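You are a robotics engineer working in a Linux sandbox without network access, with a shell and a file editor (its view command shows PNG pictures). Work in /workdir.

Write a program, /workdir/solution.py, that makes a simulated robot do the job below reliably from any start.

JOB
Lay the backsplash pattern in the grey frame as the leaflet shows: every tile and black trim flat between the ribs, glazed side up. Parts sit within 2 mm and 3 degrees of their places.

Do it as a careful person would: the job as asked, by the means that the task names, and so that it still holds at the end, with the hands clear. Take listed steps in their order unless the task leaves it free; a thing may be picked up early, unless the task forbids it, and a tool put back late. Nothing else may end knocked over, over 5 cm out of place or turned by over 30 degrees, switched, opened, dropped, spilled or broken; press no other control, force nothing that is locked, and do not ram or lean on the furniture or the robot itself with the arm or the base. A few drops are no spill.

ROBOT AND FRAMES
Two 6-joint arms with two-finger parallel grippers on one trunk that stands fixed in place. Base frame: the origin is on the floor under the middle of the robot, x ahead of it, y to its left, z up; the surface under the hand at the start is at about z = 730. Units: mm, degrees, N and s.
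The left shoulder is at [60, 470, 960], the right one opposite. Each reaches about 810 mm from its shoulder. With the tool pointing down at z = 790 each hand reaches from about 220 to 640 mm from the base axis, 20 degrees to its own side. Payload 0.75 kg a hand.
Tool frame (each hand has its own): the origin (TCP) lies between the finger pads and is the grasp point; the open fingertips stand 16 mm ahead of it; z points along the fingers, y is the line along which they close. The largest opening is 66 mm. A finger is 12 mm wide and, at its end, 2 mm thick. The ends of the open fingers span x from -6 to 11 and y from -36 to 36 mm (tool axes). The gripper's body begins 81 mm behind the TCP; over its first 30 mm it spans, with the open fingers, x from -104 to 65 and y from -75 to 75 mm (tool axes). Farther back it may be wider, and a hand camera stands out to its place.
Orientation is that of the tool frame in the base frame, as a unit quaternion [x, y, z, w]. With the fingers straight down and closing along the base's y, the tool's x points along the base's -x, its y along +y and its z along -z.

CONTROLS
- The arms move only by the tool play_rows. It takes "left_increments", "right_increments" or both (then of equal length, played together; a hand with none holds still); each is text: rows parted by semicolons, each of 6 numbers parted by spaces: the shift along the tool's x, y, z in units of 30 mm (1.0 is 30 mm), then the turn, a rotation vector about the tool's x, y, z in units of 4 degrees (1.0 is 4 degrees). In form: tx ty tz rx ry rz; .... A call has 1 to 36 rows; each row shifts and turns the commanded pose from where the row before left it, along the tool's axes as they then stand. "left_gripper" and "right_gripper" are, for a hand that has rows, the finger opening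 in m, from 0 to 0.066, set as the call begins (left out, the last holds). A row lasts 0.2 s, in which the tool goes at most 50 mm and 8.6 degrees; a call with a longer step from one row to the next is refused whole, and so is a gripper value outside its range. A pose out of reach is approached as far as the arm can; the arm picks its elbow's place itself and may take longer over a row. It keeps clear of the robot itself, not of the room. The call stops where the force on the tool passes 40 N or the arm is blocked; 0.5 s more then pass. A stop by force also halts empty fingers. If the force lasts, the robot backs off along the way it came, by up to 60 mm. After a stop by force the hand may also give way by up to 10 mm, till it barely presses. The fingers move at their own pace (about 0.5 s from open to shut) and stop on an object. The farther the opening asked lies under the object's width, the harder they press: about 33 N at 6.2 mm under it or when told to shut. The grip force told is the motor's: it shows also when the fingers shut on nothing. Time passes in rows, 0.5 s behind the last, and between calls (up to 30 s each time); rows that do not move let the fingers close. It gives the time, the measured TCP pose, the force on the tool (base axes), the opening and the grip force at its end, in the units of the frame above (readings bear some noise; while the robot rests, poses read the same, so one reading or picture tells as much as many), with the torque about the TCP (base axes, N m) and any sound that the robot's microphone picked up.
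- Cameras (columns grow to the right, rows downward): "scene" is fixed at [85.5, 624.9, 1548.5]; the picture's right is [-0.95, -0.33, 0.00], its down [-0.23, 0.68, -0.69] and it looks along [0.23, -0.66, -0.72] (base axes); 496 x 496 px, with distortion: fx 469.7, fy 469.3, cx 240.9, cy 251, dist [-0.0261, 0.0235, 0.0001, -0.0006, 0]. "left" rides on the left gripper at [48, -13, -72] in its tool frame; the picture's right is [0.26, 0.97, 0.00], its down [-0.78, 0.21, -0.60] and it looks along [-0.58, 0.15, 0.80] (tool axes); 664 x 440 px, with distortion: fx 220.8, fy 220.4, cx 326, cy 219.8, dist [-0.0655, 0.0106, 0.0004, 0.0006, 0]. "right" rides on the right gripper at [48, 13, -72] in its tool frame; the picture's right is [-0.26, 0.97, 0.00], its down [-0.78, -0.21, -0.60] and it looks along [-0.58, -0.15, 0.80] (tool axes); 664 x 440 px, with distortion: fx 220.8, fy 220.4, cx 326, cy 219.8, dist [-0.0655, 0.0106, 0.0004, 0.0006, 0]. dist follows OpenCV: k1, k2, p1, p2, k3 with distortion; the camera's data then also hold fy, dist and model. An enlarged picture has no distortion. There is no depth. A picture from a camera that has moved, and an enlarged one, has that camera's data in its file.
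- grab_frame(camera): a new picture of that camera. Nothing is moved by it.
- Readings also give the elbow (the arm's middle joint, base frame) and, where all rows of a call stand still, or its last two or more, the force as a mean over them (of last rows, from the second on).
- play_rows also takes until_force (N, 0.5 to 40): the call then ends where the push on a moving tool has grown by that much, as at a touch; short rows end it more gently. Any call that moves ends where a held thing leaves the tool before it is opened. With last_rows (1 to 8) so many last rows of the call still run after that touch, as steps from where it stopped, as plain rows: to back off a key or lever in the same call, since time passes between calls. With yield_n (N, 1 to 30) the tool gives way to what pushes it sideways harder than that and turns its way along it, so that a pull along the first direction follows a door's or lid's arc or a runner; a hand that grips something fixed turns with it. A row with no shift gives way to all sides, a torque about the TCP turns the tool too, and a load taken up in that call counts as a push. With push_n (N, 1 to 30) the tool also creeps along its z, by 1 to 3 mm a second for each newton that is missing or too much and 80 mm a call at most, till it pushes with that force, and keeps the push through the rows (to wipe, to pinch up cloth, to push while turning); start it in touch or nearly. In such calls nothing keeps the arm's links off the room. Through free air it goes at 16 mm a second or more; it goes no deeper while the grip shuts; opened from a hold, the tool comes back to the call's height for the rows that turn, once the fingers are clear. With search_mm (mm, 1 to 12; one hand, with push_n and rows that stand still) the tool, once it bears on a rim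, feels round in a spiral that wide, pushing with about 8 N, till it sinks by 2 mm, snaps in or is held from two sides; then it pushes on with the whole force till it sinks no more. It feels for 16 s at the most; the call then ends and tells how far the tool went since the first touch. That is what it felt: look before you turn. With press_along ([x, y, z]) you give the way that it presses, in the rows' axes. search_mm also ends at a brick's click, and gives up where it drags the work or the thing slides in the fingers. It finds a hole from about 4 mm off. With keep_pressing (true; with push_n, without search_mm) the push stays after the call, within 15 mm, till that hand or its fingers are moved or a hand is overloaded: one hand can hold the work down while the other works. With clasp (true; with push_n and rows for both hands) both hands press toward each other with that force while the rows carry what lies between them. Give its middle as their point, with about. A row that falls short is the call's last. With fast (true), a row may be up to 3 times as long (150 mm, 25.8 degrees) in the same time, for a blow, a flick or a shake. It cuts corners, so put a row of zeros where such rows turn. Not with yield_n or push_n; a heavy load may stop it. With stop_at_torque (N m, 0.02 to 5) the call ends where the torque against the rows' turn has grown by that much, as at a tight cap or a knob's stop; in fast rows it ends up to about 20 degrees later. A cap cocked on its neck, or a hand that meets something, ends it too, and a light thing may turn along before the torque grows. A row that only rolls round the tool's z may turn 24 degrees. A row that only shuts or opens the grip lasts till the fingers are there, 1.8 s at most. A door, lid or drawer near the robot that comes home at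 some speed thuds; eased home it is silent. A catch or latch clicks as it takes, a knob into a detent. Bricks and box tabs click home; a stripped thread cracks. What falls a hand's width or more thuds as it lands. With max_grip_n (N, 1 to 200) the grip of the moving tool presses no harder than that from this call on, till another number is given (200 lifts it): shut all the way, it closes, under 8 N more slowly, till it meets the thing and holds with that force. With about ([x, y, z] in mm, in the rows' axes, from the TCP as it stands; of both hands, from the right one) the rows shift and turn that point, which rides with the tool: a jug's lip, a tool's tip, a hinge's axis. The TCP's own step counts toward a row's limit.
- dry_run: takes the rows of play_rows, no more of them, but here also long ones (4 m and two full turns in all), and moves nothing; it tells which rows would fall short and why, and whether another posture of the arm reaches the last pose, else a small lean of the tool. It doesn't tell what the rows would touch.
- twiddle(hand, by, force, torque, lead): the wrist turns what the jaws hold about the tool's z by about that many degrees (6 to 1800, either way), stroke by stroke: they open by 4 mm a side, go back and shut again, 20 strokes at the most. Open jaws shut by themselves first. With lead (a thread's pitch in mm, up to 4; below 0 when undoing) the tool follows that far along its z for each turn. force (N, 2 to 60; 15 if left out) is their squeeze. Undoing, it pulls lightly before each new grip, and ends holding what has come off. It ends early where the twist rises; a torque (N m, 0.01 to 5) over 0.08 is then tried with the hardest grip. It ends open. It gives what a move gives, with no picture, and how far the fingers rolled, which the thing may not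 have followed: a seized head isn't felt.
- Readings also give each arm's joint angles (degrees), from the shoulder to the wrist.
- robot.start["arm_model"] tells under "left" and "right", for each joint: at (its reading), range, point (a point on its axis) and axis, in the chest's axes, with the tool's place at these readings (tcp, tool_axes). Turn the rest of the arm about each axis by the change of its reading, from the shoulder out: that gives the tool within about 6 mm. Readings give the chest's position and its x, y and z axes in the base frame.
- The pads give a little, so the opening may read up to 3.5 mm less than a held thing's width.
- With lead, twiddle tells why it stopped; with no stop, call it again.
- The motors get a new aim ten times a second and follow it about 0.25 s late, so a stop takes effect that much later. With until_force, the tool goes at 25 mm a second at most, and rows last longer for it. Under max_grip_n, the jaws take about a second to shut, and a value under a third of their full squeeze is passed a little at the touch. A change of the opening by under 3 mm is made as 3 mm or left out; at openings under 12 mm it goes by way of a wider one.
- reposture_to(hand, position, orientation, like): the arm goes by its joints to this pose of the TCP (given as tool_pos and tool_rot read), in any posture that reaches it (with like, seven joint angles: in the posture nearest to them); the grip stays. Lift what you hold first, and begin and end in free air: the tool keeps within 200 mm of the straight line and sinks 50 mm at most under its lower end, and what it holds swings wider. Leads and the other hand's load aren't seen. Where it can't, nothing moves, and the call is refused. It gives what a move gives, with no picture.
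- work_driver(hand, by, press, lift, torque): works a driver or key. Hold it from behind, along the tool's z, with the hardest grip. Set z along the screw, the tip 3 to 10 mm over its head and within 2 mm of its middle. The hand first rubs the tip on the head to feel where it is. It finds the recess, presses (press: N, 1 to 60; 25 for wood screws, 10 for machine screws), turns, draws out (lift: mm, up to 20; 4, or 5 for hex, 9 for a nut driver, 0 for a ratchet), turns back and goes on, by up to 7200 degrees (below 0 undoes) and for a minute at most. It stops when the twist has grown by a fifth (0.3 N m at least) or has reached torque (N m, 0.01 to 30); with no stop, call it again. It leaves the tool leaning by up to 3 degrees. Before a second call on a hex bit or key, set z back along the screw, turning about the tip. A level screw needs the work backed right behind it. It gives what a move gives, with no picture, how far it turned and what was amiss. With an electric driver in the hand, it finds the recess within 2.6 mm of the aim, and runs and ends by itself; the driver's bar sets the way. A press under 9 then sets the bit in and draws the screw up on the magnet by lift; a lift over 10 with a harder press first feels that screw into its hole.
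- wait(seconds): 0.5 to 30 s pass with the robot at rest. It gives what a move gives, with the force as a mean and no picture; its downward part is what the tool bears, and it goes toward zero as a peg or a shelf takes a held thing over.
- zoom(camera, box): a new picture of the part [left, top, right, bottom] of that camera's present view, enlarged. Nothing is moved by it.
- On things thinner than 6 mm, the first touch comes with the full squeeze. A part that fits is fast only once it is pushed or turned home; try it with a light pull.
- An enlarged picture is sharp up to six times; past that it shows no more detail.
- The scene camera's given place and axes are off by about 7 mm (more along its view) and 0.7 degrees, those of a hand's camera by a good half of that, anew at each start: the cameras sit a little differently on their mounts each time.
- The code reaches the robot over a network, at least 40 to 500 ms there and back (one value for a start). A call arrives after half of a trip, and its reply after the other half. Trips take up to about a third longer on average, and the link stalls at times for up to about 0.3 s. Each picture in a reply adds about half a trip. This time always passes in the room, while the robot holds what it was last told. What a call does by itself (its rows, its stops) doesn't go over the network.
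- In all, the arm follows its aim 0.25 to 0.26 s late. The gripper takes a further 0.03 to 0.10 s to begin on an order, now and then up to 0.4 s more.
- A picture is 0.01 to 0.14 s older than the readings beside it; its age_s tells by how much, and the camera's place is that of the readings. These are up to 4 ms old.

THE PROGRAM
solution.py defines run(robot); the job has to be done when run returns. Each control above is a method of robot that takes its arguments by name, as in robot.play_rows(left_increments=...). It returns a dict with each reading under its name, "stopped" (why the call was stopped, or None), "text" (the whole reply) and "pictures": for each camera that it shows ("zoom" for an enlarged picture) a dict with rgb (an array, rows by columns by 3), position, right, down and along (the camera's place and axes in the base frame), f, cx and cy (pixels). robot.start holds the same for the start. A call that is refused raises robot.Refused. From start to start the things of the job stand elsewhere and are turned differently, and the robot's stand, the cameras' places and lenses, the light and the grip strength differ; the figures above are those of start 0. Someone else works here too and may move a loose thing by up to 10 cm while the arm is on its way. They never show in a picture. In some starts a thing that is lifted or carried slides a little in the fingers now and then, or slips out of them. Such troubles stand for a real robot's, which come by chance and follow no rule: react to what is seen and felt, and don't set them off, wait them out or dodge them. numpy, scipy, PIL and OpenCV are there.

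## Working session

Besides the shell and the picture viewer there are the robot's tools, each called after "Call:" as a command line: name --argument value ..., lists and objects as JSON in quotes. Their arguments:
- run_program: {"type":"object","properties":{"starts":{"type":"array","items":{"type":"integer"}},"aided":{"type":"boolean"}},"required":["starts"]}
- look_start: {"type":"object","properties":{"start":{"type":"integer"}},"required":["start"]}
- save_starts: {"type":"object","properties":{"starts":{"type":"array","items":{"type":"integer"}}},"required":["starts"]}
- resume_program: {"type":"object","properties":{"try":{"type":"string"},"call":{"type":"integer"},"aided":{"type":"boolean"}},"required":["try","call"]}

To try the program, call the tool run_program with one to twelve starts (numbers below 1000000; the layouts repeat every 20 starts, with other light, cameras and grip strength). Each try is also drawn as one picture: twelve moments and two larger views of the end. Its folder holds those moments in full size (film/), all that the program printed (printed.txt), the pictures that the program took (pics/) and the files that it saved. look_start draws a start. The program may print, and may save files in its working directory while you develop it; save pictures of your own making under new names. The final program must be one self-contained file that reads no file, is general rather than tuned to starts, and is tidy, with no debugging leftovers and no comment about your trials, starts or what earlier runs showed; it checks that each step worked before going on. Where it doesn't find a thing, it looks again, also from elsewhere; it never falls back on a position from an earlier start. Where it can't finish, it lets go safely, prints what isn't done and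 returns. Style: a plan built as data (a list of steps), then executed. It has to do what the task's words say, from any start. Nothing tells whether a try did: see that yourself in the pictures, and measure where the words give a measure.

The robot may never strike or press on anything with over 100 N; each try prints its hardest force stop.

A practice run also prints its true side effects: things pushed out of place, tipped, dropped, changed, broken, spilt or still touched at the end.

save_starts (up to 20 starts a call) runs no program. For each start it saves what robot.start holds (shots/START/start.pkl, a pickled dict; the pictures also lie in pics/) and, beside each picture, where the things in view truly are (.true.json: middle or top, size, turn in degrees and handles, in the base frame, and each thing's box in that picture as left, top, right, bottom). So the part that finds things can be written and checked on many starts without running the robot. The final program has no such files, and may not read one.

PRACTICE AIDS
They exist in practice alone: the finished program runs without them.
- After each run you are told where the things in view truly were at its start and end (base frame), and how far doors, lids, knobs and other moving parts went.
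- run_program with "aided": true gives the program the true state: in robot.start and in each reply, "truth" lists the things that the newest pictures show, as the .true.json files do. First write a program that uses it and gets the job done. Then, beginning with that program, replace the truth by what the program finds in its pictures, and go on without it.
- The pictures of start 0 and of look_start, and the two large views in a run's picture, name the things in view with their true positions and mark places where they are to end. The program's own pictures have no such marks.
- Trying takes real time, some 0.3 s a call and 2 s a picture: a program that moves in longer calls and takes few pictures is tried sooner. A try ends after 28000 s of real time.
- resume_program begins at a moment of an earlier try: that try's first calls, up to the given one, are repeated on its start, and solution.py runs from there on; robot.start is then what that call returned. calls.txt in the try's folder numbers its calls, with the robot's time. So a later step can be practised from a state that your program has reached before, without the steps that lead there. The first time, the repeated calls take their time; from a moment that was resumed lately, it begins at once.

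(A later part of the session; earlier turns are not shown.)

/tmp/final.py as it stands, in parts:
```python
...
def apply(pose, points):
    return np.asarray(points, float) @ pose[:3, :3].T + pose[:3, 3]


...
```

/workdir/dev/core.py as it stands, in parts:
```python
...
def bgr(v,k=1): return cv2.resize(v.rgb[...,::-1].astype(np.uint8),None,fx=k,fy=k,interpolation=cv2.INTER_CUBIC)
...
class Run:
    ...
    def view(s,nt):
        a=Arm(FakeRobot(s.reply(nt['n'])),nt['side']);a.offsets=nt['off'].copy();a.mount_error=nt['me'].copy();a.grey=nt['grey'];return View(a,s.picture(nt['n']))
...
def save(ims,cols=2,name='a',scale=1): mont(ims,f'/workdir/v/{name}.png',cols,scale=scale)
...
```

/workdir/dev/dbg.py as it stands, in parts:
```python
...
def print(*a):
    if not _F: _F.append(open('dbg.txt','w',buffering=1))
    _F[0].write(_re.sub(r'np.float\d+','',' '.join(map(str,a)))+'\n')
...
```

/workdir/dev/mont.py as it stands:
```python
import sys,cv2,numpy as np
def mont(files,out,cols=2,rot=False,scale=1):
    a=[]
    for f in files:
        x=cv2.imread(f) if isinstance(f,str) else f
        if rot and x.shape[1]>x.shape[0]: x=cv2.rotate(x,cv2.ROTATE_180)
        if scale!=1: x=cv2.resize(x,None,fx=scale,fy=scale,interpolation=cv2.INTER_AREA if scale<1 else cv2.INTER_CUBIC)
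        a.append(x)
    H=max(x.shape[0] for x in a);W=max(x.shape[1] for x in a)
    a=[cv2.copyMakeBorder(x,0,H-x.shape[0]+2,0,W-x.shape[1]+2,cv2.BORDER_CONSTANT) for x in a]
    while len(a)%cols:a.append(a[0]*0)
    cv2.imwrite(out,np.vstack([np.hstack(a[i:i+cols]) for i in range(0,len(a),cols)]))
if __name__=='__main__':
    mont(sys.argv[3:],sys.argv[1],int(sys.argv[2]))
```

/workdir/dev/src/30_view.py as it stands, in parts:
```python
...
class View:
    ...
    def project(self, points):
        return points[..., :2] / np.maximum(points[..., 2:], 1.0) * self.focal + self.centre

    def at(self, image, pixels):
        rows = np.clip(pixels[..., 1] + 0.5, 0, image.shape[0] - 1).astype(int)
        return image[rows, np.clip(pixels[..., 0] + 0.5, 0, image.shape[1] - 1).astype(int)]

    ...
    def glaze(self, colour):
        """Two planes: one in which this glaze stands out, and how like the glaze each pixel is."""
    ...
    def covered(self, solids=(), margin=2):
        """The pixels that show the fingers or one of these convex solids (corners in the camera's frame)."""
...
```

Call:
run_program --starts '[133,200,201,202,203,205,206,210,211,215,216,218]' --aided true

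```text
start 133: the program ran to its end; ended at 1003 s after 748 calls; force stops 0; side effects: none; picture: runs/028_start133/film.png
truly, at the start (base frame, mm): setting frame middle [555.0, 40.0, 750.0], turned -90.0 degrees; long tile middle [505.0, 279.0, 748.0], turned 3.0 degrees; long tile middle [505.0, 445.0, 748.0], turned -2.0 degrees; long tile middle [623.0, 362.0, 748.0], turned 0.0 degrees; long tile middle [387.0, 279.0, 748.0], turned 2.0 degrees; square tile middle [545.0, -285.0, 748.0], turned -93.0 degrees; long tile middle [505.0, 362.0, 748.0], turned 3.0 degrees; long tile middle [623.0, 279.0, 748.0], turned -2.0 degrees; long tile middle [387.0, 362.0, 748.0], turned 0.0 degrees; long tile middle [605.0, 452.0, 748.0], turned -71.0 degrees; square tile middle [464.0, -378.0, 748.0], turned -155.0 degrees; square tile middle [385.0, -285.0, 748.0], turned -87.0 degrees; square tile middle [545.0, -365.0, 748.0], turned -92.0 degrees; square tile middle [625.0, -285.0, 748.0], turned -90.0 degrees; square tile middle [385.0, -365.0, 748.0], turned -88.0 degrees; square tile middle [614.0, -383.0, 748.0], turned -72.0 degrees
truly, at the end (base frame, mm): setting frame middle [555.0, 39.0, 750.0], turned -90.0 degrees; long tile middle [579.0, 135.0, 760.0], turned -90.0 degrees; long tile middle [555.0, 63.0, 760.0], turned 0.0 degrees; long tile middle [555.0, -81.0, 760.0], turned 180.0 degrees; long tile middle [483.0, -56.0, 760.0], turned -90.0 degrees; square tile middle [531.0, -33.0, 760.0], turned -90.0 degrees; long tile middle [483.0, 87.0, 760.0], turned -90.0 degrees; long tile middle [507.0, 16.0, 760.0], turned 0.0 degrees; long tile middle [507.0, 159.0, 760.0], turned 0.0 degrees; long tile middle [579.0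, -9.0, 760.0], turned -90.0 degrees; square tile middle [531.0, 111.0, 760.0], turned 0.0 degrees; square tile middle [626.0, 15.0, 760.0], turned 0.0 degrees; square tile middle [627.0, 111.0, 760.0], turned 0.0 degrees; square tile middle [627.0, -81.0, 760.0], turned -90.0 degrees; square tile middle [626.0, 64.0, 760.0], turned 0.0 degrees; square tile middle [627.0, -33.0, 760.0], turned -90.0 degrees
calls 748 s 1393

start 200: the program ran to its end; ended at 790 s after 476 calls; force stops 0; side effects: none; picture: runs/028_start200/film.png
truly, at the start (base frame, mm): setting frame middle [405.0, -60.0, 750.0], turned -90.0 degrees; long tile middle [355.0, 179.0, 748.0], turned 3.0 degrees; long tile middle [355.0, 345.0, 748.0], turned -2.0 degrees; long tile middle [473.0, 262.0, 748.0], turned 0.0 degrees; long tile middle [237.0, 179.0, 748.0], turned 2.0 degrees; square tile middle [396.0, -371.0, 748.0], turned -119.0 degrees; long tile middle [355.0, 262.0, 748.0], turned 3.0 degrees; long tile middle [473.0, 179.0, 748.0], turned -2.0 degrees; long tile middle [237.0, 262.0, 748.0], turned 0.0 degrees; long tile middle [473.0, 345.0, 748.0], turned 2.0 degrees; square tile middle [315.0, -465.0, 748.0], turned -93.0 degrees; square tile middle [235.0, -385.0, 748.0], turned -87.0 degrees; square tile middle [395.0, -465.0, 748.0], turned -92.0 degrees; square tile middle [485.0, -373.0, 748.0], turned 118.0 degrees; square tile middle [235.0, -465.0, 748.0], turned -88.0 degrees; square tile middle [475.0, -465.0, 748.0], turned -93.0 degrees
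truly, at the end (base frame, mm): setting frame middle [405.0, -60.0, 750.0], turned -90.0 degrees; long tile middle [355.0, 179.0, 748.0], turned 3.0 degrees; long tile middle [355.0, 345.0, 748.0], turned -2.0 degrees; long tile middle [473.0, 262.0, 748.0], turned 0.0 degrees; long tile middle [237.0, 179.0, 748.0], turned 2.0 degrees; square tile middle [396.0, -371.0, 748.0], turned -119.0 degrees; long tile middle [355.0, 262.0, 748.0], turned 3.0 degrees; long tile middle [473.0, 179.0, 748.0], turned -2.0 degrees; long tile middle [237.0, 262.0, 748.0], turned 0.0 degrees; long tile middle [473.0, 345.0, 748.0], turned 2.0 degrees; square tile middle [315.0, -465.0, 748.0], turned -93.0 degrees; square tile middle [235.0, -385.0, 748.0], turned -87.0 degrees; square tile middle [395.0, -465.0, 748.0], turned -92.0 degrees; square tile middle [485.0, -373.0, 748.0], turned 118.0 degrees; square tile middle [235.0, -465.0, 748.0], turned -88.0 degrees; square tile middle [475.0, -465.0, 748.0], turned -93.0 degrees
calls 476 s 960

start 201: the program ran to its end; ended at 1069 s after 757 calls; force stops 0; side effects: none; picture: runs/028_start201/film.png
truly, at the start (base frame, mm): setting frame middle [505.0, -10.0, 750.0], turned -90.0 degrees; long tile middle [455.0, 229.0, 748.0], turned 3.0 degrees; long tile middle [436.0, 404.0, 748.0], turned -75.0 degrees; long tile middle [573.0, 312.0, 748.0], turned 0.0 degrees; long tile middle [337.0, 229.0, 748.0], turned 2.0 degrees; square tile middle [495.0, -335.0, 748.0], turned -93.0 degrees; long tile middle [455.0, 312.0, 748.0], turned 3.0 degrees; long tile middle [573.0, 229.0, 748.0], turned -2.0 degrees; long tile middle [337.0, 312.0, 748.0], turned 0.0 degrees; long tile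 middle [573.0, 395.0, 748.0], turned 2.0 degrees; square tile middle [415.0, -415.0, 748.0], turned -93.0 degrees; square tile middle [335.0, -335.0, 748.0], turned -87.0 degrees; square tile middle [495.0, -415.0, 748.0], turned -92.0 degrees; square tile middle [575.0, -335.0, 748.0], turned -90.0 degrees; square tile middle [323.0, -420.0, 748.0], turned -116.0 degrees; square tile middle [575.0, -415.0, 748.0], turned -93.0 degrees
truly, at the end (base frame, mm): setting frame middle [505.0, -10.0, 750.0], turned -90.0 degrees; long tile middle [433.0, 38.0, 760.0], turned -90.0 degrees; long tile middle [457.0, -34.0, 760.0], turned 180.0 degrees; long tile middle [457.0, 110.0, 760.0], turned 0.0 degrees; long tile middle [433.0, -106.0, 760.0], turned -90.0 degrees; square tile middle [481.0, 62.0, 760.0], turned 0.0 degrees; long tile middle [529.0, -58.0, 760.0], turned -90.0 degrees; long tile middle [505.0, 14.0, 760.0], turned 1.0 degrees; long tile middle [505.0, -130.0, 760.0], turned 180.0 degrees; long tile middle [529.0, 86.0, 760.0], turned -90.0 degrees; square tile middle [481.0, -82.0, 760.0], turned -90.0 degrees; square tile middle [577.0, 110.0, 760.0], turned 0.0 degrees; square tile middle [577.0, 62.0, 760.0], turned 0.0 degrees; square tile middle [577.0, 14.0, 760.0], turned -90.0 degrees; square tile middle [577.0, -130.0, 760.0], turned -90.0 degrees; square tile middle [577.0, -82.0, 760.0], turned -90.0 degrees
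calls 757 s 1434

start 202: the program ran to its end; ended at 625 s after 501 calls; force stops 0; side effects: none; picture: runs/028_start202/film.png
truly, at the start (base frame, mm): setting frame middle [455.0, 90.0, 750.0], turned -90.0 degrees; long tile middle [405.0, 329.0, 748.0], turned 3.0 degrees; long tile middle [405.0, 495.0, 748.0], turned -2.0 degrees; long tile middle [523.0, 412.0, 748.0], turned 0.0 degrees; long tile middle [287.0, 329.0, 748.0], turned 2.0 degrees; square tile middle [445.0, -235.0, 748.0], turned -93.0 degrees; long tile middle [405.0, 412.0, 748.0], turned 3.0 degrees; long tile middle [523.0, 329.0, 748.0], turned -2.0 degrees; long tile middle [287.0, 412.0, 748.0], turned 0.0 degrees; long tile middle [537.0, 497.0, 748.0], turned -7.0 degrees; square tile middle [365.0, -315.0, 748.0], turned -93.0 degrees; square tile middle [268.0, -226.0, 748.0], turned 174.0 degrees; square tile middle [445.0, -315.0, 748.0], turned -92.0 degrees; square tile middle [525.0, -235.0, 748.0], turned -90.0 degrees; square tile middle [285.0, -315.0, 748.0], turned -88.0 degrees; square tile middle [525.0, -315.0, 748.0], turned -93.0 degrees
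truly, at the end (base frame, mm): setting frame middle [455.0, 90.0, 750.0], turned -90.0 degrees; long tile middle [383.0, 137.0, 760.0], turned -90.0 degrees; long tile middle [405.0, 495.0, 748.0], turned -2.0 degrees; long tile middle [407.0, 210.0, 760.0], turned 0.0 degrees; long tile middle [287.0, 329.0, 748.0], turned 2.0 degrees; square tile middle [431.0, 162.0, 760.0], turned 0.0 degrees; long tile middle [479.0, 186.0, 760.0], turned -90.0 degrees; long tile middle [455.0, 114.0, 760.0], turned 0.0 degrees; long tile middle [287.0, 412.0, 748.0], turned 0.0 degrees; long tile middle [537.0, 497.0, 748.0], turned -7.0 degrees; square tile middle [365.0, -315.0, 748.0], turned -93.0 degrees; square tile middle [527.0, 113.0, 760.0], turned 90.0 degrees; square tile middle [527.0, 162.0, 760.0], turned -90.0 degrees; square tile middle [527.0, 18.0, 760.0], turned 0.0 degrees; square tile middle [526.0, 66.0, 760.0], turned -90.0 degrees; long trim middle [297.0, 90.0, 752.0], turned -90.0 degrees
calls 501 s 932

start 203: the program ran to its end; ended at 1133 s after 758 calls; force stops 0; side effects: none; picture: runs/028_start203/film.png
truly, at the start (base frame, mm): setting frame middle [405.0, 40.0, 750.0], turned -90.0 degrees; long tile middle [355.0, 279.0, 748.0], turned 3.0 degrees; long tile middle [355.0, 445.0, 748.0], turned -2.0 degrees; long tile middle [473.0, 362.0, 748.0], turned 0.0 degrees; long tile middle [237.0, 279.0, 748.0], turned 2.0 degrees; square tile middle [407.0, -271.0, 748.0], turned -122.0 degrees; long tile middle [355.0, 362.0, 748.0], turned 3.0 degrees; long tile middle [473.0, 279.0, 748.0], turned -2.0 degrees; long tile middle [237.0, 362.0, 748.0], turned 0.0 degrees; long tile middle [473.0,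 445.0, 748.0], turned 2.0 degrees; square tile middle [315.0, -365.0, 748.0], turned -93.0 degrees; square tile middle [235.0, -285.0, 748.0], turned -87.0 degrees; square tile middle [395.0, -365.0, 748.0], turned -92.0 degrees; square tile middle [475.0, -285.0, 748.0], turned -90.0 degrees; square tile middle [235.0, -365.0, 748.0], turned -88.0 degrees; square tile middle [475.0, -365.0, 748.0], turned -93.0 degrees
truly, at the end (base frame, mm): setting frame middle [405.0, 40.0, 750.0], turned -90.0 degrees; long tile middle [429.0, -8.0, 760.0], turned -90.0 degrees; long tile middle [357.0, 160.0, 760.0], turned 0.0 degrees; long tile middle [358.0, 16.0, 760.0], turned 0.0 degrees; long tile middle [333.0, -56.0, 760.0], turned -90.0 degrees; square tile middle [381.0, 111.0, 760.0], turned -90.0 degrees; long tile middle [333.0, 88.0, 760.0], turned -90.0 degrees; long tile middle [405.0, 64.0, 760.0], turned 0.0 degrees; long tile middle [405.0, -80.0, 760.0], turned -180.0 degrees; long tile middle [429.0, 135.0, 760.0], turned -89.0 degrees; square tile middle [381.0, -32.0, 760.0], turned 0.0 degrees; square tile middle [477.0, 15.0, 760.0], turned -1.0 degrees; square tile middle [478.0, -81.0, 760.0], turned 0.0 degrees; square tile middle [477.0, -32.0, 760.0], turned -90.0 degrees; square tile middle [477.0, 64.0, 760.0], turned -90.0 degrees; long trim middle [510.0, 39.0, 764.0], turned -90.0 degrees
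calls 758 s 1528

start 205: the program ran to its end; ended at 1091 s after 784 calls; force stops 0; side effects: none; picture: runs/028_start205/film.png
truly, at the start (base frame, mm): setting frame middle [455.0, 40.0, 750.0], turned -90.0 degrees; long tile middle [405.0, 279.0, 748.0], turned 3.0 degrees; long tile middle [405.0, 445.0, 748.0], turned -2.0 degrees; long tile middle [523.0, 362.0, 748.0], turned 0.0 degrees; long tile middle [306.0, 274.0, 748.0], turned 88.0 degrees; square tile middle [445.0, -285.0, 748.0], turned -93.0 degrees; long tile middle [405.0, 362.0, 748.0], turned 3.0 degrees; long tile middle [523.0, 279.0, 748.0], turned -2.0 degrees; long tile middle [285.0, 376.0, 748.0], turned 177.0 degrees; long tile middle [523.0, 445.0, 748.0], turned 2.0 degrees; square tile middle [365.0, -365.0, 748.0], turned -93.0 degrees; square tile middle [289.0, -275.0, 748.0], turned 176.0 degrees; square tile middle [445.0, -365.0, 748.0], turned -92.0 degrees; square tile middle [540.0, -277.0, 748.0], turned -132.0 degrees; square tile middle [285.0, -365.0, 748.0], turned -88.0 degrees; square tile middle [525.0, -365.0, 748.0], turned -93.0 degrees
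truly, at the end (base frame, mm): setting frame middle [455.0, 40.0, 750.0], turned -90.0 degrees; long tile middle [383.0, 88.0, 760.0], turned -90.0 degrees; long tile middle [407.0, 16.0, 760.0], turned 0.0 degrees; long tile middle [407.0, 160.0, 760.0], turned 0.0 degrees; long tile middle [383.0, -56.0, 760.0], turned 90.0 degrees; square tile middle [431.0, 112.0, 760.0], turned 1.0 degrees; long tile middle [479.0, -8.0, 760.0], turned -90.0 degrees; long tile middle [455.0, 64.0, 760.0], turned 1.0 degrees; long tile middle [455.0, -80.0, 760.0], turned 0.0 degrees; long tile middle [479.0, 136.0, 760.0], turned -90.0 degrees; square tile middle [431.0, -32.0, 760.0], turned 0.0 degrees; square tile middle [527.0, 160.0, 760.0], turned -180.0 degrees; square tile middle [528.0, 111.0, 760.0], turned -90.0 degrees; square tile middle [527.0, 16.0, 760.0], turned -90.0 degrees; square tile middle [527.0, -80.0, 760.0], turned -90.0 degrees; square tile middle [527.0, -32.0, 760.0], turned -90.0 degrees
calls 784 s 1428

start 206: the program ran to its end; ended at 1132 s after 714 calls; force stops 0; side effects: none; picture: runs/028_start206/film.png
truly, at the start (base frame, mm): setting frame middle [405.0, -60.0, 750.0], turned -90.0 degrees; long tile middle [355.0, 179.0, 748.0], turned 3.0 degrees; long tile middle [355.0, 345.0, 748.0], turned -2.0 degrees; long tile middle [473.0, 262.0, 748.0], turned 0.0 degrees; long tile middle [237.0, 179.0, 748.0], turned 2.0 degrees; square tile middle [395.0, -385.0, 748.0], turned -93.0 degrees; long tile middle [355.0, 262.0, 748.0], turned 3.0 degrees; long tile middle [473.0, 179.0, 748.0], turned -2.0 degrees; long tile middle [237.0, 262.0, 748.0], turned 0.0 degrees; long tile middle [462.0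, 356.0, 748.0], turned -87.0 degrees; square tile middle [315.0, -465.0, 748.0], turned -93.0 degrees; square tile middle [235.0, -385.0, 748.0], turned -87.0 degrees; square tile middle [382.0, -474.0, 748.0], turned 114.0 degrees; square tile middle [475.0, -385.0, 748.0], turned -90.0 degrees; square tile middle [235.0, -465.0, 748.0], turned -88.0 degrees; square tile middle [475.0, -465.0, 748.0], turned -93.0 degrees
truly, at the end (base frame, mm): setting frame middle [405.0, -60.0, 750.0], turned -90.0 degrees; long tile middle [429.0, 36.0, 760.0], turned -90.0 degrees; long tile middle [357.0, -84.0, 760.0], turned 180.0 degrees; long tile middle [357.0, 60.0, 760.0], turned 0.0 degrees; long tile middle [333.0, -156.0, 760.0], turned 90.0 degrees; square tile middle [381.0, 12.0, 760.0], turned 1.0 degrees; long tile middle [333.0, -12.0, 760.0], turned -89.0 degrees; long tile middle [405.0, -36.0, 760.0], turned 0.0 degrees; long tile middle [405.0, -180.0, 760.0], turned 0.0 degrees; long tile middle [429.0, -108.0, 760.0], turned -89.0 degrees; square tile middle [381.0, -132.0, 760.0], turned 0.0 degrees; square tile middle [477.0, -180.0, 760.0], turned 0.0 degrees; square tile middle [477.0, -132.0, 760.0], turned 180.0 degrees; square tile middle [477.0, -36.0, 760.0], turned -90.0 degrees; square tile middle [477.0, -84.0, 760.0], turned 0.0 degrees; square tile middle [477.0, 12.0, 760.0], turned 0.0 degrees
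calls 714 s 1462

start 210: the program ran to its end; ended at 1146 s after 806 calls; force stops 0; side effects: none; picture: runs/028_start210/film.png
truly, at the start (base frame, mm): setting frame middle [412.0, 82.0, 750.0], turned -85.0 degrees; long tile middle [355.0, 329.0, 748.0], turned 3.0 degrees; long tile middle [355.0, 495.0, 748.0], turned -2.0 degrees; long tile middle [473.0, 412.0, 748.0], turned 0.0 degrees; long tile middle [237.0, 329.0, 748.0], turned 2.0 degrees; square tile middle [395.0, -235.0, 748.0], turned -93.0 degrees; long tile middle [355.0, 412.0, 748.0], turned 3.0 degrees; long tile middle [473.0, 329.0, 748.0], turned -2.0 degrees; long tile middle [237.0, 412.0, 748.0], turned 0.0 degrees; long tile middle [468.0, 514.0, 748.0], turned 125.0 degrees; square tile middle [315.0, -315.0, 748.0], turned -93.0 degrees; square tile middle [235.0, -235.0, 748.0], turned -87.0 degrees; square tile middle [395.0, -315.0, 748.0], turned -92.0 degrees; square tile middle [475.0, -235.0, 748.0], turned -90.0 degrees; square tile middle [231.0, -327.0, 748.0], turned 109.0 degrees; square tile middle [475.0, -315.0, 748.0], turned -93.0 degrees
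truly, at the end (base frame, mm): setting frame middle [412.0, 81.0, 750.0], turned -85.0 degrees; long tile middle [336.0, 123.0, 760.0], turned -85.0 degrees; long tile middle [366.0, 54.0, 760.0], turned 5.0 degrees; long tile middle [354.0, 197.0, 760.0], turned 5.0 degrees; long tile middle [440.0, 36.0, 760.0], turned -85.0 degrees; square tile middle [382.0, 151.0, 760.0], turned 5.0 degrees; long tile middle [428.0, 179.0, 760.0], turned -85.0 degrees; long tile middle [410.0, 106.0, 760.0], turned 5.0 degrees; long tile middle [422.0, -38.0, 760.0], turned -175.0 degrees; long tile middle [348.0, -20.0, 760.0], turned 95.0 degrees; square tile middle [394.0, 8.0, 760.0], turned -85.0 degrees; square tile middle [482.0, 111.0, 760.0], turned -86.0 degrees; square tile middle [478.0, 159.0, 760.0], turned -85.0 degrees; square tile middle [494.0, -32.0, 760.0], turned -85.0 degrees; square tile middle [473.0, 207.0, 760.0], turned 95.0 degrees; square tile middle [490.0, 16.0, 760.0], turned -85.0 degrees
calls 806 s 1496

start 211: the program ran to its end; ended at 1185 s after 813 calls; force stops 0; side effects: none; picture: runs/028_start211/film.png
truly, at the start (base frame, mm): setting frame middle [455.0, 90.0, 750.0], turned -90.0 degrees; long tile middle [405.0, 329.0, 748.0], turned 3.0 degrees; long tile middle [405.0, 495.0, 748.0], turned -2.0 degrees; long tile middle [523.0, 412.0, 748.0], turned 0.0 degrees; long tile middle [287.0, 329.0, 748.0], turned 2.0 degrees; square tile middle [457.0, -254.0, 748.0], turned -6.0 degrees; long tile middle [405.0, 412.0, 748.0], turned 3.0 degrees; long tile middle [523.0, 329.0, 748.0], turned -2.0 degrees; long tile middle [287.0, 412.0, 748.0], turned 0.0 degrees; long tile middle [536.0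, 508.0, 748.0], turned 153.0 degrees; square tile middle [365.0, -315.0, 748.0], turned -93.0 degrees; square tile middle [285.0, -235.0, 748.0], turned -87.0 degrees; square tile middle [445.0, -315.0, 748.0], turned -92.0 degrees; square tile middle [535.0, -249.0, 748.0], turned -6.0 degrees; square tile middle [285.0, -315.0, 748.0], turned -88.0 degrees; square tile middle [525.0, -315.0, 748.0], turned -93.0 degrees
truly, at the end (base frame, mm): setting frame middle [455.0, 90.0, 750.0], turned -90.0 degrees; long tile middle [383.0, 138.0, 760.0], turned -90.0 degrees; long tile middle [407.0, 66.0, 760.0], turned 0.0 degrees; long tile middle [407.0, 210.0, 760.0], turned 0.0 degrees; long tile middle [479.0, 42.0, 760.0], turned -90.0 degrees; square tile middle [431.0, 162.0, 760.0], turned 91.0 degrees; long tile middle [479.0, 186.0, 760.0], turned -90.0 degrees; long tile middle [455.0, 114.0, 760.0], turned 0.0 degrees; long tile middle [455.0, -30.0, 760.0], turned 180.0 degrees; long tile middle [383.0, -6.0, 760.0], turned 90.0 degrees; square tile middle [431.0, 18.0, 760.0], turned -90.0 degrees; square tile middle [527.0, 114.0, 760.0], turned 0.0 degrees; square tile middle [527.0, 162.0, 760.0], turned -90.0 degrees; square tile middle [527.0, -31.0, 760.0], turned 0.0 degrees; square tile middle [527.0, 209.0, 760.0], turned -90.0 degrees; square tile middle [527.0, 18.0, 760.0], turned 0.0 degrees
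calls 813 s 1545

start 215: the program ran to its end; ended at 1055 s after 747 calls; force stops 0; side effects: none; picture: runs/028_start215/film.png
truly, at the start (base frame, mm): setting frame middle [405.0, 40.0, 750.0], turned -90.0 degrees; long tile middle [355.0, 279.0, 748.0], turned 3.0 degrees; long tile middle [355.0, 445.0, 748.0], turned -2.0 degrees; long tile middle [473.0, 362.0, 748.0], turned 0.0 degrees; long tile middle [227.0, 294.0, 748.0], turned -172.0 degrees; square tile middle [395.0, -285.0, 748.0], turned -93.0 degrees; long tile middle [355.0, 362.0, 748.0], turned 3.0 degrees; long tile middle [473.0, 279.0, 748.0], turned -2.0 degrees; long tile middle [243.0, 375.0, 748.0], turned -18.0 degrees; long tile middle [473.0, 445.0, 748.0], turned 2.0 degrees; square tile middle [315.0, -365.0, 748.0], turned -93.0 degrees; square tile middle [235.0, -285.0, 748.0], turned -87.0 degrees; square tile middle [395.0, -365.0, 748.0], turned -92.0 degrees; square tile middle [475.0, -285.0, 748.0], turned -90.0 degrees; square tile middle [235.0, -365.0, 748.0], turned -88.0 degrees; square tile middle [475.0, -365.0, 748.0], turned -93.0 degrees
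truly, at the end (base frame, mm): setting frame middle [405.0, 40.0, 750.0], turned -90.0 degrees; long tile middle [429.0, -8.0, 760.0], turned -91.0 degrees; long tile middle [357.0, 16.0, 760.0], turned 0.0 degrees; long tile middle [357.0, 160.0, 760.0], turned 0.0 degrees; long tile middle [333.0, -56.0, 760.0], turned 90.0 degrees; square tile middle [381.0, 112.0, 760.0], turned -1.0 degrees; long tile middle [333.0, 88.0, 760.0], turned -90.0 degrees; long tile middle [405.0, 64.0, 760.0], turned 1.0 degrees; long tile middle [405.0, -80.0, 760.0], turned 180.0 degrees; long tile middle [429.0, 136.0, 760.0], turned -90.0 degrees; square tile middle [381.0, -32.0, 760.0], turned 0.0 degrees; square tile middle [477.0, 160.0, 760.0], turned 0.0 degrees; square tile middle [477.0, 112.0, 760.0], turned 1.0 degrees; square tile middle [477.0, 16.0, 760.0], turned -1.0 degrees; square tile middle [477.0, -80.0, 760.0], turned 0.0 degrees; square tile middle [477.0, -32.0, 760.0], turned -90.0 degrees
calls 747 s 1453

start 216: the program ran to its end; ended at 1021 s after 691 calls; force stops 0; side effects: none; picture: runs/028_start216/film.png
truly, at the start (base frame, mm): setting frame middle [455.0, 40.0, 750.0], turned -90.0 degrees; long tile middle [405.0, 279.0, 748.0], turned 3.0 degrees; long tile middle [405.0, 445.0, 748.0], turned -2.0 degrees; long tile middle [523.0, 362.0, 748.0], turned 0.0 degrees; long tile middle [287.0, 279.0, 748.0], turned 2.0 degrees; square tile middle [445.0, -285.0, 748.0], turned -93.0 degrees; long tile middle [405.0, 362.0, 748.0], turned 3.0 degrees; long tile middle [530.0, 289.0, 748.0], turned 171.0 degrees; long tile middle [287.0, 362.0, 748.0], turned 0.0 degrees; long tile middle [523.0, 445.0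, 748.0], turned 2.0 degrees; square tile middle [365.0, -365.0, 748.0], turned -93.0 degrees; square tile middle [285.0, -285.0, 748.0], turned -87.0 degrees; square tile middle [445.0, -365.0, 748.0], turned -92.0 degrees; square tile middle [525.0, -285.0, 748.0], turned -90.0 degrees; square tile middle [285.0, -365.0, 748.0], turned -88.0 degrees; square tile middle [525.0, -365.0, 748.0], turned -93.0 degrees
truly, at the end (base frame, mm): setting frame middle [455.0, 40.0, 750.0], turned -90.0 degrees; long tile middle [383.0, 88.0, 760.0], turned -89.0 degrees; long tile middle [408.0, 15.0, 760.0], turned 0.0 degrees; long tile middle [407.0, 160.0, 760.0], turned 0.0 degrees; long tile middle [383.0, -56.0, 760.0], turned -90.0 degrees; square tile middle [431.0, 112.0, 760.0], turned 0.0 degrees; long tile middle [479.0, -8.0, 760.0], turned -90.0 degrees; long tile middle [455.0, 64.0, 760.0], turned 180.0 degrees; long tile middle [455.0, -80.0, 760.0], turned 180.0 degrees; long tile middle [479.0, 136.0, 760.0], turned -90.0 degrees; square tile middle [432.0, -32.0, 760.0], turned 0.0 degrees; square tile middle [527.0, 159.0, 760.0], turned -90.0 degrees; square tile middle [527.0, 112.0, 760.0], turned -90.0 degrees; square tile middle [527.0, 16.0, 760.0], turned 0.0 degrees; square tile middle [527.0, -80.0, 760.0], turned -90.0 degrees; square tile middle [527.0, -32.0, 760.0], turned -90.0 degrees
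calls 691 s 1359

start 218: the program ran to its end; ended at 1079 s after 708 calls; force stops 0; side effects: none; picture: runs/028_start218/film.png
truly, at the start (base frame, mm): setting frame middle [505.0, -10.0, 750.0], turned -90.0 degrees; long tile middle [455.0, 229.0, 748.0], turned 3.0 degrees; long tile middle [450.0, 382.0, 748.0], turned -2.0 degrees; long tile middle [573.0, 312.0, 748.0], turned 0.0 degrees; long tile middle [337.0, 229.0, 748.0], turned 2.0 degrees; square tile middle [495.0, -335.0, 748.0], turned -93.0 degrees; long tile middle [455.0, 312.0, 748.0], turned 3.0 degrees; long tile middle [573.0, 229.0, 748.0], turned -2.0 degrees; long tile middle [337.0, 312.0, 748.0], turned 0.0 degrees; long tile middle [573.0, 395.0, 748.0], turned 2.0 degrees; square tile middle [415.0, -415.0, 748.0], turned -93.0 degrees; square tile middle [335.0, -335.0, 748.0], turned -87.0 degrees; square tile middle [495.0, -415.0, 748.0], turned -92.0 degrees; square tile middle [557.0, -319.0, 748.0], turned -11.0 degrees; square tile middle [335.0, -415.0, 748.0], turned -88.0 degrees; square tile middle [575.0, -415.0, 748.0], turned -93.0 degrees
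truly, at the end (base frame, mm): setting frame middle [505.0, -10.0, 750.0], turned -90.0 degrees; long tile middle [433.0, 38.0, 760.0], turned -90.0 degrees; long tile middle [457.0, -34.0, 760.0], turned 180.0 degrees; long tile middle [457.0, 110.0, 760.0], turned 0.0 degrees; long tile middle [433.0, -106.0, 760.0], turned -90.0 degrees; square tile middle [481.0, 62.0, 760.0], turned 0.0 degrees; long tile middle [529.0, -58.0, 760.0], turned -90.0 degrees; long tile middle [505.0, 14.0, 760.0], turned 0.0 degrees; long tile middle [505.0, -130.0, 760.0], turned -180.0 degrees; long tile middle [529.0, 86.0, 760.0], turned -90.0 degrees; square tile middle [481.0, -82.0, 760.0], turned -89.0 degrees; square tile middle [577.0, 110.0, 760.0], turned 0.0 degrees; square tile middle [577.0, 62.0, 760.0], turned 0.0 degrees; square tile middle [577.0, 14.0, 760.0], turned 0.0 degrees; square tile middle [577.0, -130.0, 760.0], turned -90.0 degrees; square tile middle [577.0, -82.0, 760.0], turned -90.0 degrees
calls 708 s 1398
```

```bash
cd /workdir/dev; python3 dig.py 28
```

```text
== 028_start133 ['calls 748 real s 1393 robot s 1002.8'] ['checkpoint 17 call 746']
== 028_start200 ['calls 476 real s 960 robot s 789.9'] ['checkpoint 1 call 170']
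Could not lay the far row of tiles: no part for the white square tile at row 1, column 2 is within reach. Not done: lay the far row of tiles, lay the green long tile at row 2, column 3, lay the white long tile at row 2, column 1, lay the yellow square tile at row 3, column 2, lay the green long tile at row 3, column 1, lay the white long tile at row 4, column 2, lay the white long tile at row 2, column 4, lay the green long tile at row 3, column 4, lay the yellow square tile at row 3, column 5, lay the green long tile at row 2, column 6, lay the white long tile at row 4, column 5, lay the far trim, lay the left trim, lay the right trim, lay the near trim, check the pattern.
== 028_start201 ['calls 757 real s 1434 robot s 1069.3'] ['checkpoint 17 call 755']
   white long r2c1 lay:l@234 SLIP! <slip> lay:l@257
== 028_start202 ['calls 501 real s 932 robot s 624.7'] ['checkpoint 6 call 387']
   white long r2c1 lay:l@257 SLIP! <slip> put_down:l@278 lay:l@292
   white long r4c2 lay:l@387 SLIP! <slip> lay:l@408 SLIP! <slip> <<Could not lay the white long tile at row 4, column 2: no part for the white long tile at row 4, colu>>
== 028_start203 ['calls 758 real s 1528 robot s 1133.2'] ['checkpoint 17 call 756']
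   yellow square r3c2 lay:r@261 <the part is no longer where it was seen> lay:r@277
   left trim lay:l@514 <the part is no longer where it was seen> put_down:r@542 lay:l@556 shove:l@591
== 028_start205 ['calls 784 real s 1428 robot s 1090.6'] ['checkpoint 17 call 782']
   green long r3c4 lay:l@332 SLIP! <slip> lay:l@353
   yellow square r3c5 lay:r@379 SLIP! <slip> lay:r@405
   left trim put_down:r@548 lay:l@565 <the fingers did not come down beside the part> lay:l@592 shove:l@620
   near trim lay:l@667 shove:l@706 shove:l@716
== 028_start206 ['calls 714 real s 1462 robot s 1132.2'] ['checkpoint 17 call 712']
   white square r1c5 lay:r@129 SLIP! <slip> lay:r@150
   left trim lay:r@511 <the part is not where it should be> lay:r@524 shove:l@548
== 028_start210 ['calls 806 real s 1496 robot s 1146.2'] ['checkpoint 17 call 804']
   blue square r1c3 put_down:r@103 <the fingers did not come down beside the part> put_down:r@123 lay:l@139
   green long r3c1 lay:l@334 SLIP! <slip> lay:l@356
   white long r4c5 lay:l@523 SLIP! <slip> lay:l@549
== 028_start211 ['calls 813 real s 1545 robot s 1185.3'] ['checkpoint 17 call 811']
   yellow square r3c5 lay:r@433 <the part is no longer where it was seen> lay:r@451
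   green long r2c6 put_down:l@473 lay:r@490 <the fingers did not come down beside the part> lay:r@519
   near trim lay:l@708 shove:l@733 shove:l@743
== 028_start215 ['calls 747 real s 1453 robot s 1055.3'] ['checkpoint 17 call 745']
   blue square r1c3 lay:r@95 <the part is no longer where it was seen> lay:r@112
   near trim put_down:l@620 STOP! <slip> lay:l@647 shove:l@673
== 028_start216 ['calls 691 real s 1359 robot s 1020.6'] ['checkpoint 17 call 689']
== 028_start218 ['calls 708 real s 1398 robot s 1078.9'] ['checkpoint 17 call 706']
```

```bash
cd /workdir/dev; grep -v "^   frame\|^   locate" ../runs/028_start200/dbg.txt | cut -c1-200 | head -40; grep "^   frame" ../runs/028_start200/dbg.txt | head -12; echo; grep -n "STEP white long tile at row 4, column 2" -A200 ../runs/028_start202/dbg.txt | grep -v "   frame" | cut -c1-200 | head -70
```

```text
   board [409.82 -63.84] frame [410.81 -62.47] [0.66, 0.65]
checkpoint 0 call 18
      found green long 0 [ 476.18  261.1   753.82   -0.1     0.   -179.55]
      found green long 0 [358.38 342.87 753.64   0.07   0.02 178.38]
      found green long 0 [241.61 259.2  753.79  -0.     0.01   0.45]
      found white long 0 [475.53 343.5  754.     0.01   0.06   2.37]
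      found white long 0 [359.16 260.21 754.    -0.     0.04   3.58]
      found white long 0 [242.38 176.33 754.01  -0.    -0.     2.61]
      found green long 0 [476.66 177.5  753.81   0.1   -0.   178.43]
      found white long 0 [359.13 176.53 754.25  -0.01   0.     3.49]
      found blue square 0 [ 243.19 -467.02  754.07    0.      0.01    2.01]
      found blue square 0 [ 242.61 -387.35  754.01    0.02   -0.     93.12]
      found black short trim 0 [283.34 -32.69 776.22  -0.11   0.09  90.11]
      found black long trim 0 [253.7  -62.89 761.67  -0.02   0.02  89.97]
      found black long trim 0 [210.13 -63.28 761.75  -0.01   0.01  89.98]
      found blue square 0 [ 485.91 -376.17  753.86    0.03    0.02  118.29]
      found blue square 0 [ 318.92 -387.77  753.88    0.01    0.01   92.85]
      found yellow square 0 [ 398.36 -374.12  754.23   -0.     -0.02   61.18]
      found yellow square 0 [ 318.82 -466.79  754.26   -0.02   -0.     86.83]
      found black short trim 0 [ 400.73 -318.61  761.89   -0.03    0.   -179.97]
   survey missing {('white', 'square'): 2} 18
checkpoint 1 call 170
   survey missing {('white', 'square'): 2} 18
   survey missing {('white', 'square'): 2} 18
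Could not lay the far row of tiles: no part for the white square tile at row 1, column 2 is within reach. Not done: lay the far row of tiles, lay the green long tile at row 2, column 3, lay the white 
calls 476 real s 960 robot s 789.9
   frame left 504 558 moved [-1.72 -7.72 -5.44  2.97 -0.52  3.19]
   frame left 535 570 moved [ 0.01 -1.11  0.21 -0.23 -0.07  0.05]
   frame left 481 522 moved [-0.72  1.55  0.11 -0.19 -0.1  -0.03]
   frame right 463 503 moved [-14.07  -7.65  -2.93  -0.46   2.59  -2.64]
   frame right 502 556 moved [-0.3   1.21 -0.29  0.18  0.01  0.02]
   frame right 481 506 moved [ 0.44  1.05 -0.74  0.05  0.18  0.04]
   frame left 546 582 moved [-0.1  -0.27  0.12  0.    0.03 -0.02]
   frame right 545 593 moved [ 1.47  0.29  0.55  0.12 -0.   -0.06]
   frame right 207 234 moved [-1.44  1.72  0.68  0.21 -0.02  0.14]
   frame right 547 691 moved [-0.18 -1.53  0.78  0.2  -0.12 -0.13]
   frame right 568 693 moved [ 0.16 -0.58  0.5   0.18 -0.1  -0.03]

338:   STEP white long tile at row 4, column 2 lay left 0/0/0/5.0 call 387 (array([-1, -1]), 13, -90, (3.5))
339-   part 132 132 moved [ 1.88 -0.39 -0.5   0.03  0.13 -0.15] 313.0
340-   part 132 132 moved [-0.02  0.06  0.09  0.04 -0.02 -0.  ] 419.0
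341-   grasp miss [-0.25  0.05 -1.09 -0.06  0.09 -0.03]
342-   held 53 123 moved [ 0.28  1.97 -0.47  0.21 -0.12 -0.13] 44.8
343-   [stopped] stopped in row 1 (left hand): the held thing left the tool; the commanded pose is now the measured one
344-white long tile at row 4, column 2: the left arm stopped on its way: stopped in row 1 (left hand): the held thing left the tool; the commanded pose is now the measured one
346-   locate long [((3.0), 132, 132, 0)] [ 0.38  0.05 -0.11 -0.    0.01 -0.07]
348-   locate long [((3.0), 132, 132, 0)] [ 0.51 -0.39 -0.25 -0.01  0.09 -0.02]
350-   locate long [((3.0), 132, 132, 0)] [ 0.73  0.06 -0.27 -0.01  0.26  0.04]
351-      found white long 0 [400.42 332.62 753.37  -0.03   0.36   3.05]
352-   survey missing {} 20
353:   STEP white long tile at row 4, column 2 lay left 0/0/0/5.0 call 408 (array([-1, -1]), 13, -90, (3.5))
355-   part 132 132 moved [-0.89  0.    0.21 -0.03 -0.29 -0.01] 321.0
357-   part 132 132 moved [ 0.2   0.36 -0.07  0.06  0.06  0.01] 434.0
358-   grasp miss [ 0.56 -0.05  0.17 -0.    0.19  0.01]
359-   held 110 110 moved [ 0.51 -0.16 -0.21  0.07 -0.22 -0.1 ] 44.1
360-   [stopped] stopped in row 18 (left hand): the held thing left the tool; the commanded pose is now the measured one
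361-white long tile at row 4, column 2: the left arm stopped on its way: stopped in row 18 (left hand): the held thing left the tool; the commanded pose is now the measured one
363-   locate long [((3.0), 132, 132, 0)] [ 0.18 -1.1  -2.93 -1.37 -0.5   0.08]
365-   locate long [((3.0), 132, 132, 0)] [ 0.02 -0.4  -0.37  1.34  0.38  0.1 ]
367-   locate long [((3.0), 132, 132, 0)] [-0.    0.85  0.03 -1.94 -0.   -0.05]
368-      found white long 0 [378.37 141.46 765.35  -1.44  -1.66  90.46]
369-   survey missing {} 20
371-   locate long [((3.0), 132, 132, 0)] [ 0.22 -1.11 -3.12 -1.38 -0.7   0.02]
373-   locate long [((2.97), 128, 132, 0)] [ 0.1  -0.16 -0.13  0.98  0.87 -0.17]
375-   locate long [((2.92), 132, 132, 0)] [-0.01  0.75 -0.2  -1.54 -0.24  0.09]
376-      found white long 0 [378.22 141.48 765.66  -1.47  -1.58  90.32]
377-   locate long [((2.92), 128, 132, 0)] [-0.19  0.81  0.23  0.11 -0.   -0.1 ]
379-   locate long [((2.88), 132, 132, 0)] [ 0.29  0.67 -0.53 -0.01  0.1   0.03]
381-   locate long [((3.0), 132, 132, 0)] [ 0.15 -0.12  0.07 -0.09  0.37 -0.05]
382-      found white long 0 [282.08 332.31 753.77   0.     0.47   2.25]
383-   locate long [((3.0), 1, 1, 0)] [ 0.01 -1.06  0.01  0.   -0.   -0.53]
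384-   locate long [((3.0), 132, 132, 0)] [-0.02 -0.86  0.37 -0.07  0.01  0.53]
386-   locate long [((3.0), 132, 132, 0)] [-0.8  -0.44 -0.18  0.01 -0.05  0.09]
388-   locate long [((2.86), 131, 132, 0)] [-0.98  0.36 -0.04  0.01 -0.53  0.02]
389-      found white long 0 [531.09 501.33 754.16   0.88  -0.12 173.12]
390-   survey missing {} 20
392-   locate long [((3.0), 132, 132, 0)] [-0.16 -0.16  0.34 -0.   -0.    0.01]
394-   locate long [((3.0), 132, 132, 0)] [-0.54 -0.24 -0.28  0.   -0.07 -0.06]
396-   locate long [((2.97), 130, 132, 0)] [-0.79  0.3  -0.18  0.03 -0.52 -0.  ]
397-      found white long 0 [531.03 501.44 753.88   0.9   -0.01 173.1 ]
398-   locate long [((0.9), 5, 132, 0)] [-2.31 -0.16 -0.   -0.   -0.    3.79]
399-   locate long [((3.0), 116, 116, 0)] [-2.58 -0.46 -6.4  -0.03 -1.75  0.11]
401-   locate long [((3.0), 132, 132, 0)] [-1.14 -0.54 -1.45 -1.26  1.73 -0.17]
403-   locate long [((2.94), 132, 132, 0)] [ 0.06  0.48 -0.3  -0.66 -0.1   0.05]
404-      found white long 0 [378.15 141.48 765.8   -1.43  -1.64  90.43]
405-   locate long [((3.0), 132, 132, 0)] [ 0.19 -1.06 -0.35  0.08  0.    0.24]
407-   locate long [((2.9), 132, 132, 0)] [ 1.18  0.46  0.25 -0.01  0.06 -0.15]
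409-   locate long [((2.94), 132, 132, 0)] [ 0.13  0.28 -0.23 -0.08  0.38 -0.03]
410-      found white long 0 [281.98 332.52 753.66  -0.02   0.44   2.3 ]
411-   survey missing {} 20
412-Could not lay the white long tile at row 4, column 2: no part for the white long tile at row 4, column 2 is within reach. Not done: lay the white long tile at row 4, column 2, lay the white long t
413-calls 501 real s 932 robot s 624.7
```

View /workdir/runs/028_start202/film.png

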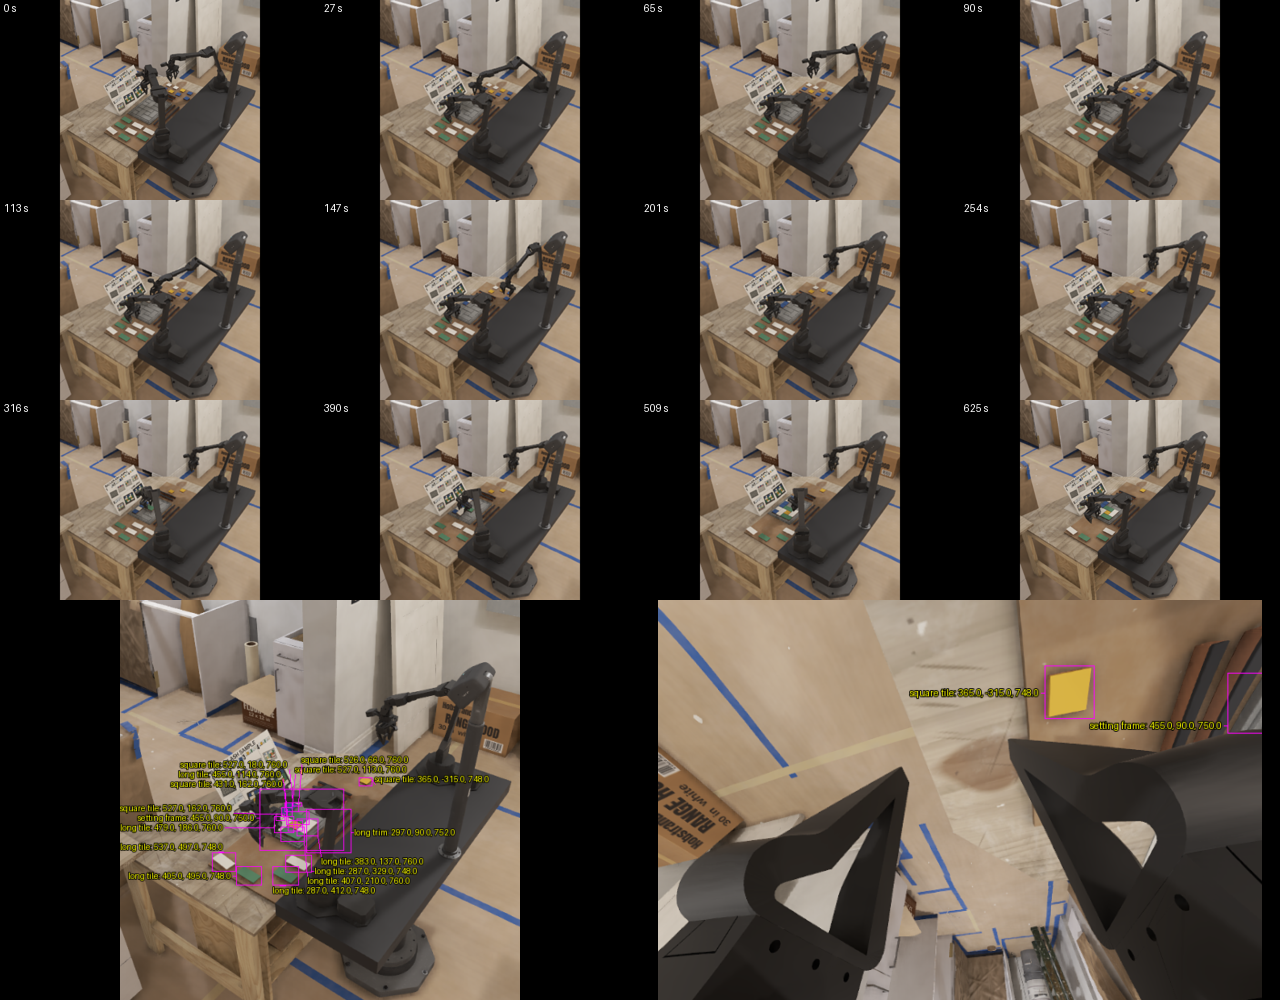

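```bash
cd /workdir/dev; cat > q71.py <<'E'
from core import *
import core
r=Run(28,200);ims=[]
for nt in r.notes[7:40]:
    v=r.view(nt);ok=False
    for P in ((398,-467,754),(478,-467,754)):
        X=apply(v.from_base,np.array([P],float));u=v.project(X)[0]
        if X[0,2]>20 and not v.at(v.covered(),u[None])[0] and 30<u[0]<690 and 30<u[1]<470:
            ok=True;print(nt['n'],nt['side'],P,u.round(),norm(X).round(),v.at(v.hues,u[None])[0],v.arm.grey)
    if ok and len(ims)<6:
        ims+= [bgr(v),cv2.cvtColor((v.glaze('white')[...,1]*255).astype(np.uint8),cv2.COLOR_GRAY2BGR)]
save(ims,2,scale=0.9)
E
python3 q71.py
```

```text
33 right (398, -467, 754) [340. 213.] 371.0 [ 0.05 -0.01  0.09] [225.05 233.02 236.95]
33 right (478, -467, 754) [353. 250.] 412.0 [ 0.05 -0.01  0.09] [225.05 233.02 236.95]
35 right (398, -467, 754) [267. 207.] 385.0 [ 0.05 -0.01  0.09] [225.05 233.02 236.95]
35 right (478, -467, 754) [288. 246.] 415.0 [ 0.05 -0.01  0.09] [225.05 233.02 236.95]
37 right (398, -467, 754) [328. 135.] 330.0 [ 0.05 -0.01  0.09] [225.05 233.02 236.95]
37 right (478, -467, 754) [345. 192.] 349.0 [ 0.05 -0.01  0.09] [225.05 233.02 236.95]
39 right (398, -467, 754) [395. 240.] 388.0 [ 0.05 -0.01  0.09] [225.05 233.02 236.95]
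39 right (478, -467, 754) [402. 275.] 435.0 [ 0.05 -0.01  0.09] [225.05 233.02 236.95]
41 right (398, -467, 754) [338. 256.] 395.0 [ 0.05 -0.01  0.09] [225.05 233.02 236.95]
41 right (478, -467, 754) [350. 289.] 441.0 [ 0.05 -0.01  0.09] [225.05 233.02 236.95]
43 right (398, -467, 754) [285. 269.] 431.0 [ 0.05 -0.01  0.09] [225.05 233.02 236.95]
43 right (478, -467, 754) [301. 300.] 474.0 [ 0.05 -0.01  0.09] [225.05 233.02 236.95]
59 right (398, -467, 754) [382. 172.] 344.0 [ 0.05 -0.01  0.09] [225.05 233.02 236.95]
59 right (478, -467, 754) [392. 219.] 377.0 [ 0.05 -0.01  0.09] [225.05 233.02 236.95]
61 right (398, -467, 754) [314. 193.] 354.0 [ 0.05 -0.01  0.09] [225.05 233.02 236.95]
61 right (478, -467, 754) [331. 235.] 386.0 [ 0.05 -0.01  0.09] [225.05 233.02 236.95]
63 right (398, -467, 754) [253. 209.] 395.0 [ 0.05 -0.01  0.09] [225.05 233.02 236.95]
65 right (398, -467, 754) [198. 225.] 457.0 [ 0.05 -0.01  0.09] [225.05 233.02 236.95]
67 right (398, -467, 754) [145. 239.] 532.0 [ 0.05 -0.01  0.09] [225.05 233.02 236.95]
79 right (398, -467, 754) [361.  70.] 324.0 [ 0.05 -0.01  0.09] [225.05 233.02 236.95]
79 right (478, -467, 754) [376. 144.] 330.0 [ 0.05 -0.01  0.09] [225.05 233.02 236.95]
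81 right (398, -467, 754) [278. 100.] 338.0 [ 0.05 -0.01  0.09] [225.05 233.02 236.95]
81 right (478, -467, 754) [304. 166.] 345.0 [ 0.05 -0.01  0.09] [225.05 233.02 236.95]
83 right (398, -467, 754) [203. 126.] 380.0 [ 0.05 -0.01  0.09] [225.05 233.02 236.95]
83 right (478, -467, 754) [238. 185.] 386.0 [ 0.05 -0.01  0.09] [225.05 233.02 236.95]
85 right (398, -467, 754) [139. 150.] 445.0 [ 0.05 -0.01  0.09] [225.05 233.02 236.95]
85 right (478, -467, 754) [180. 203.] 450.0 [ 0.05 -0.01  0.09] [225.05 233.02 236.95]
87 right (398, -467, 754) [ 74. 172.] 518.0 [ 0.05 -0.01  0.09] [225.05 233.02 236.95]
87 right (478, -467, 754) [126. 218.] 527.0 [ 0.05 -0.01  0.09] [225.05 233.02 236.95]
```

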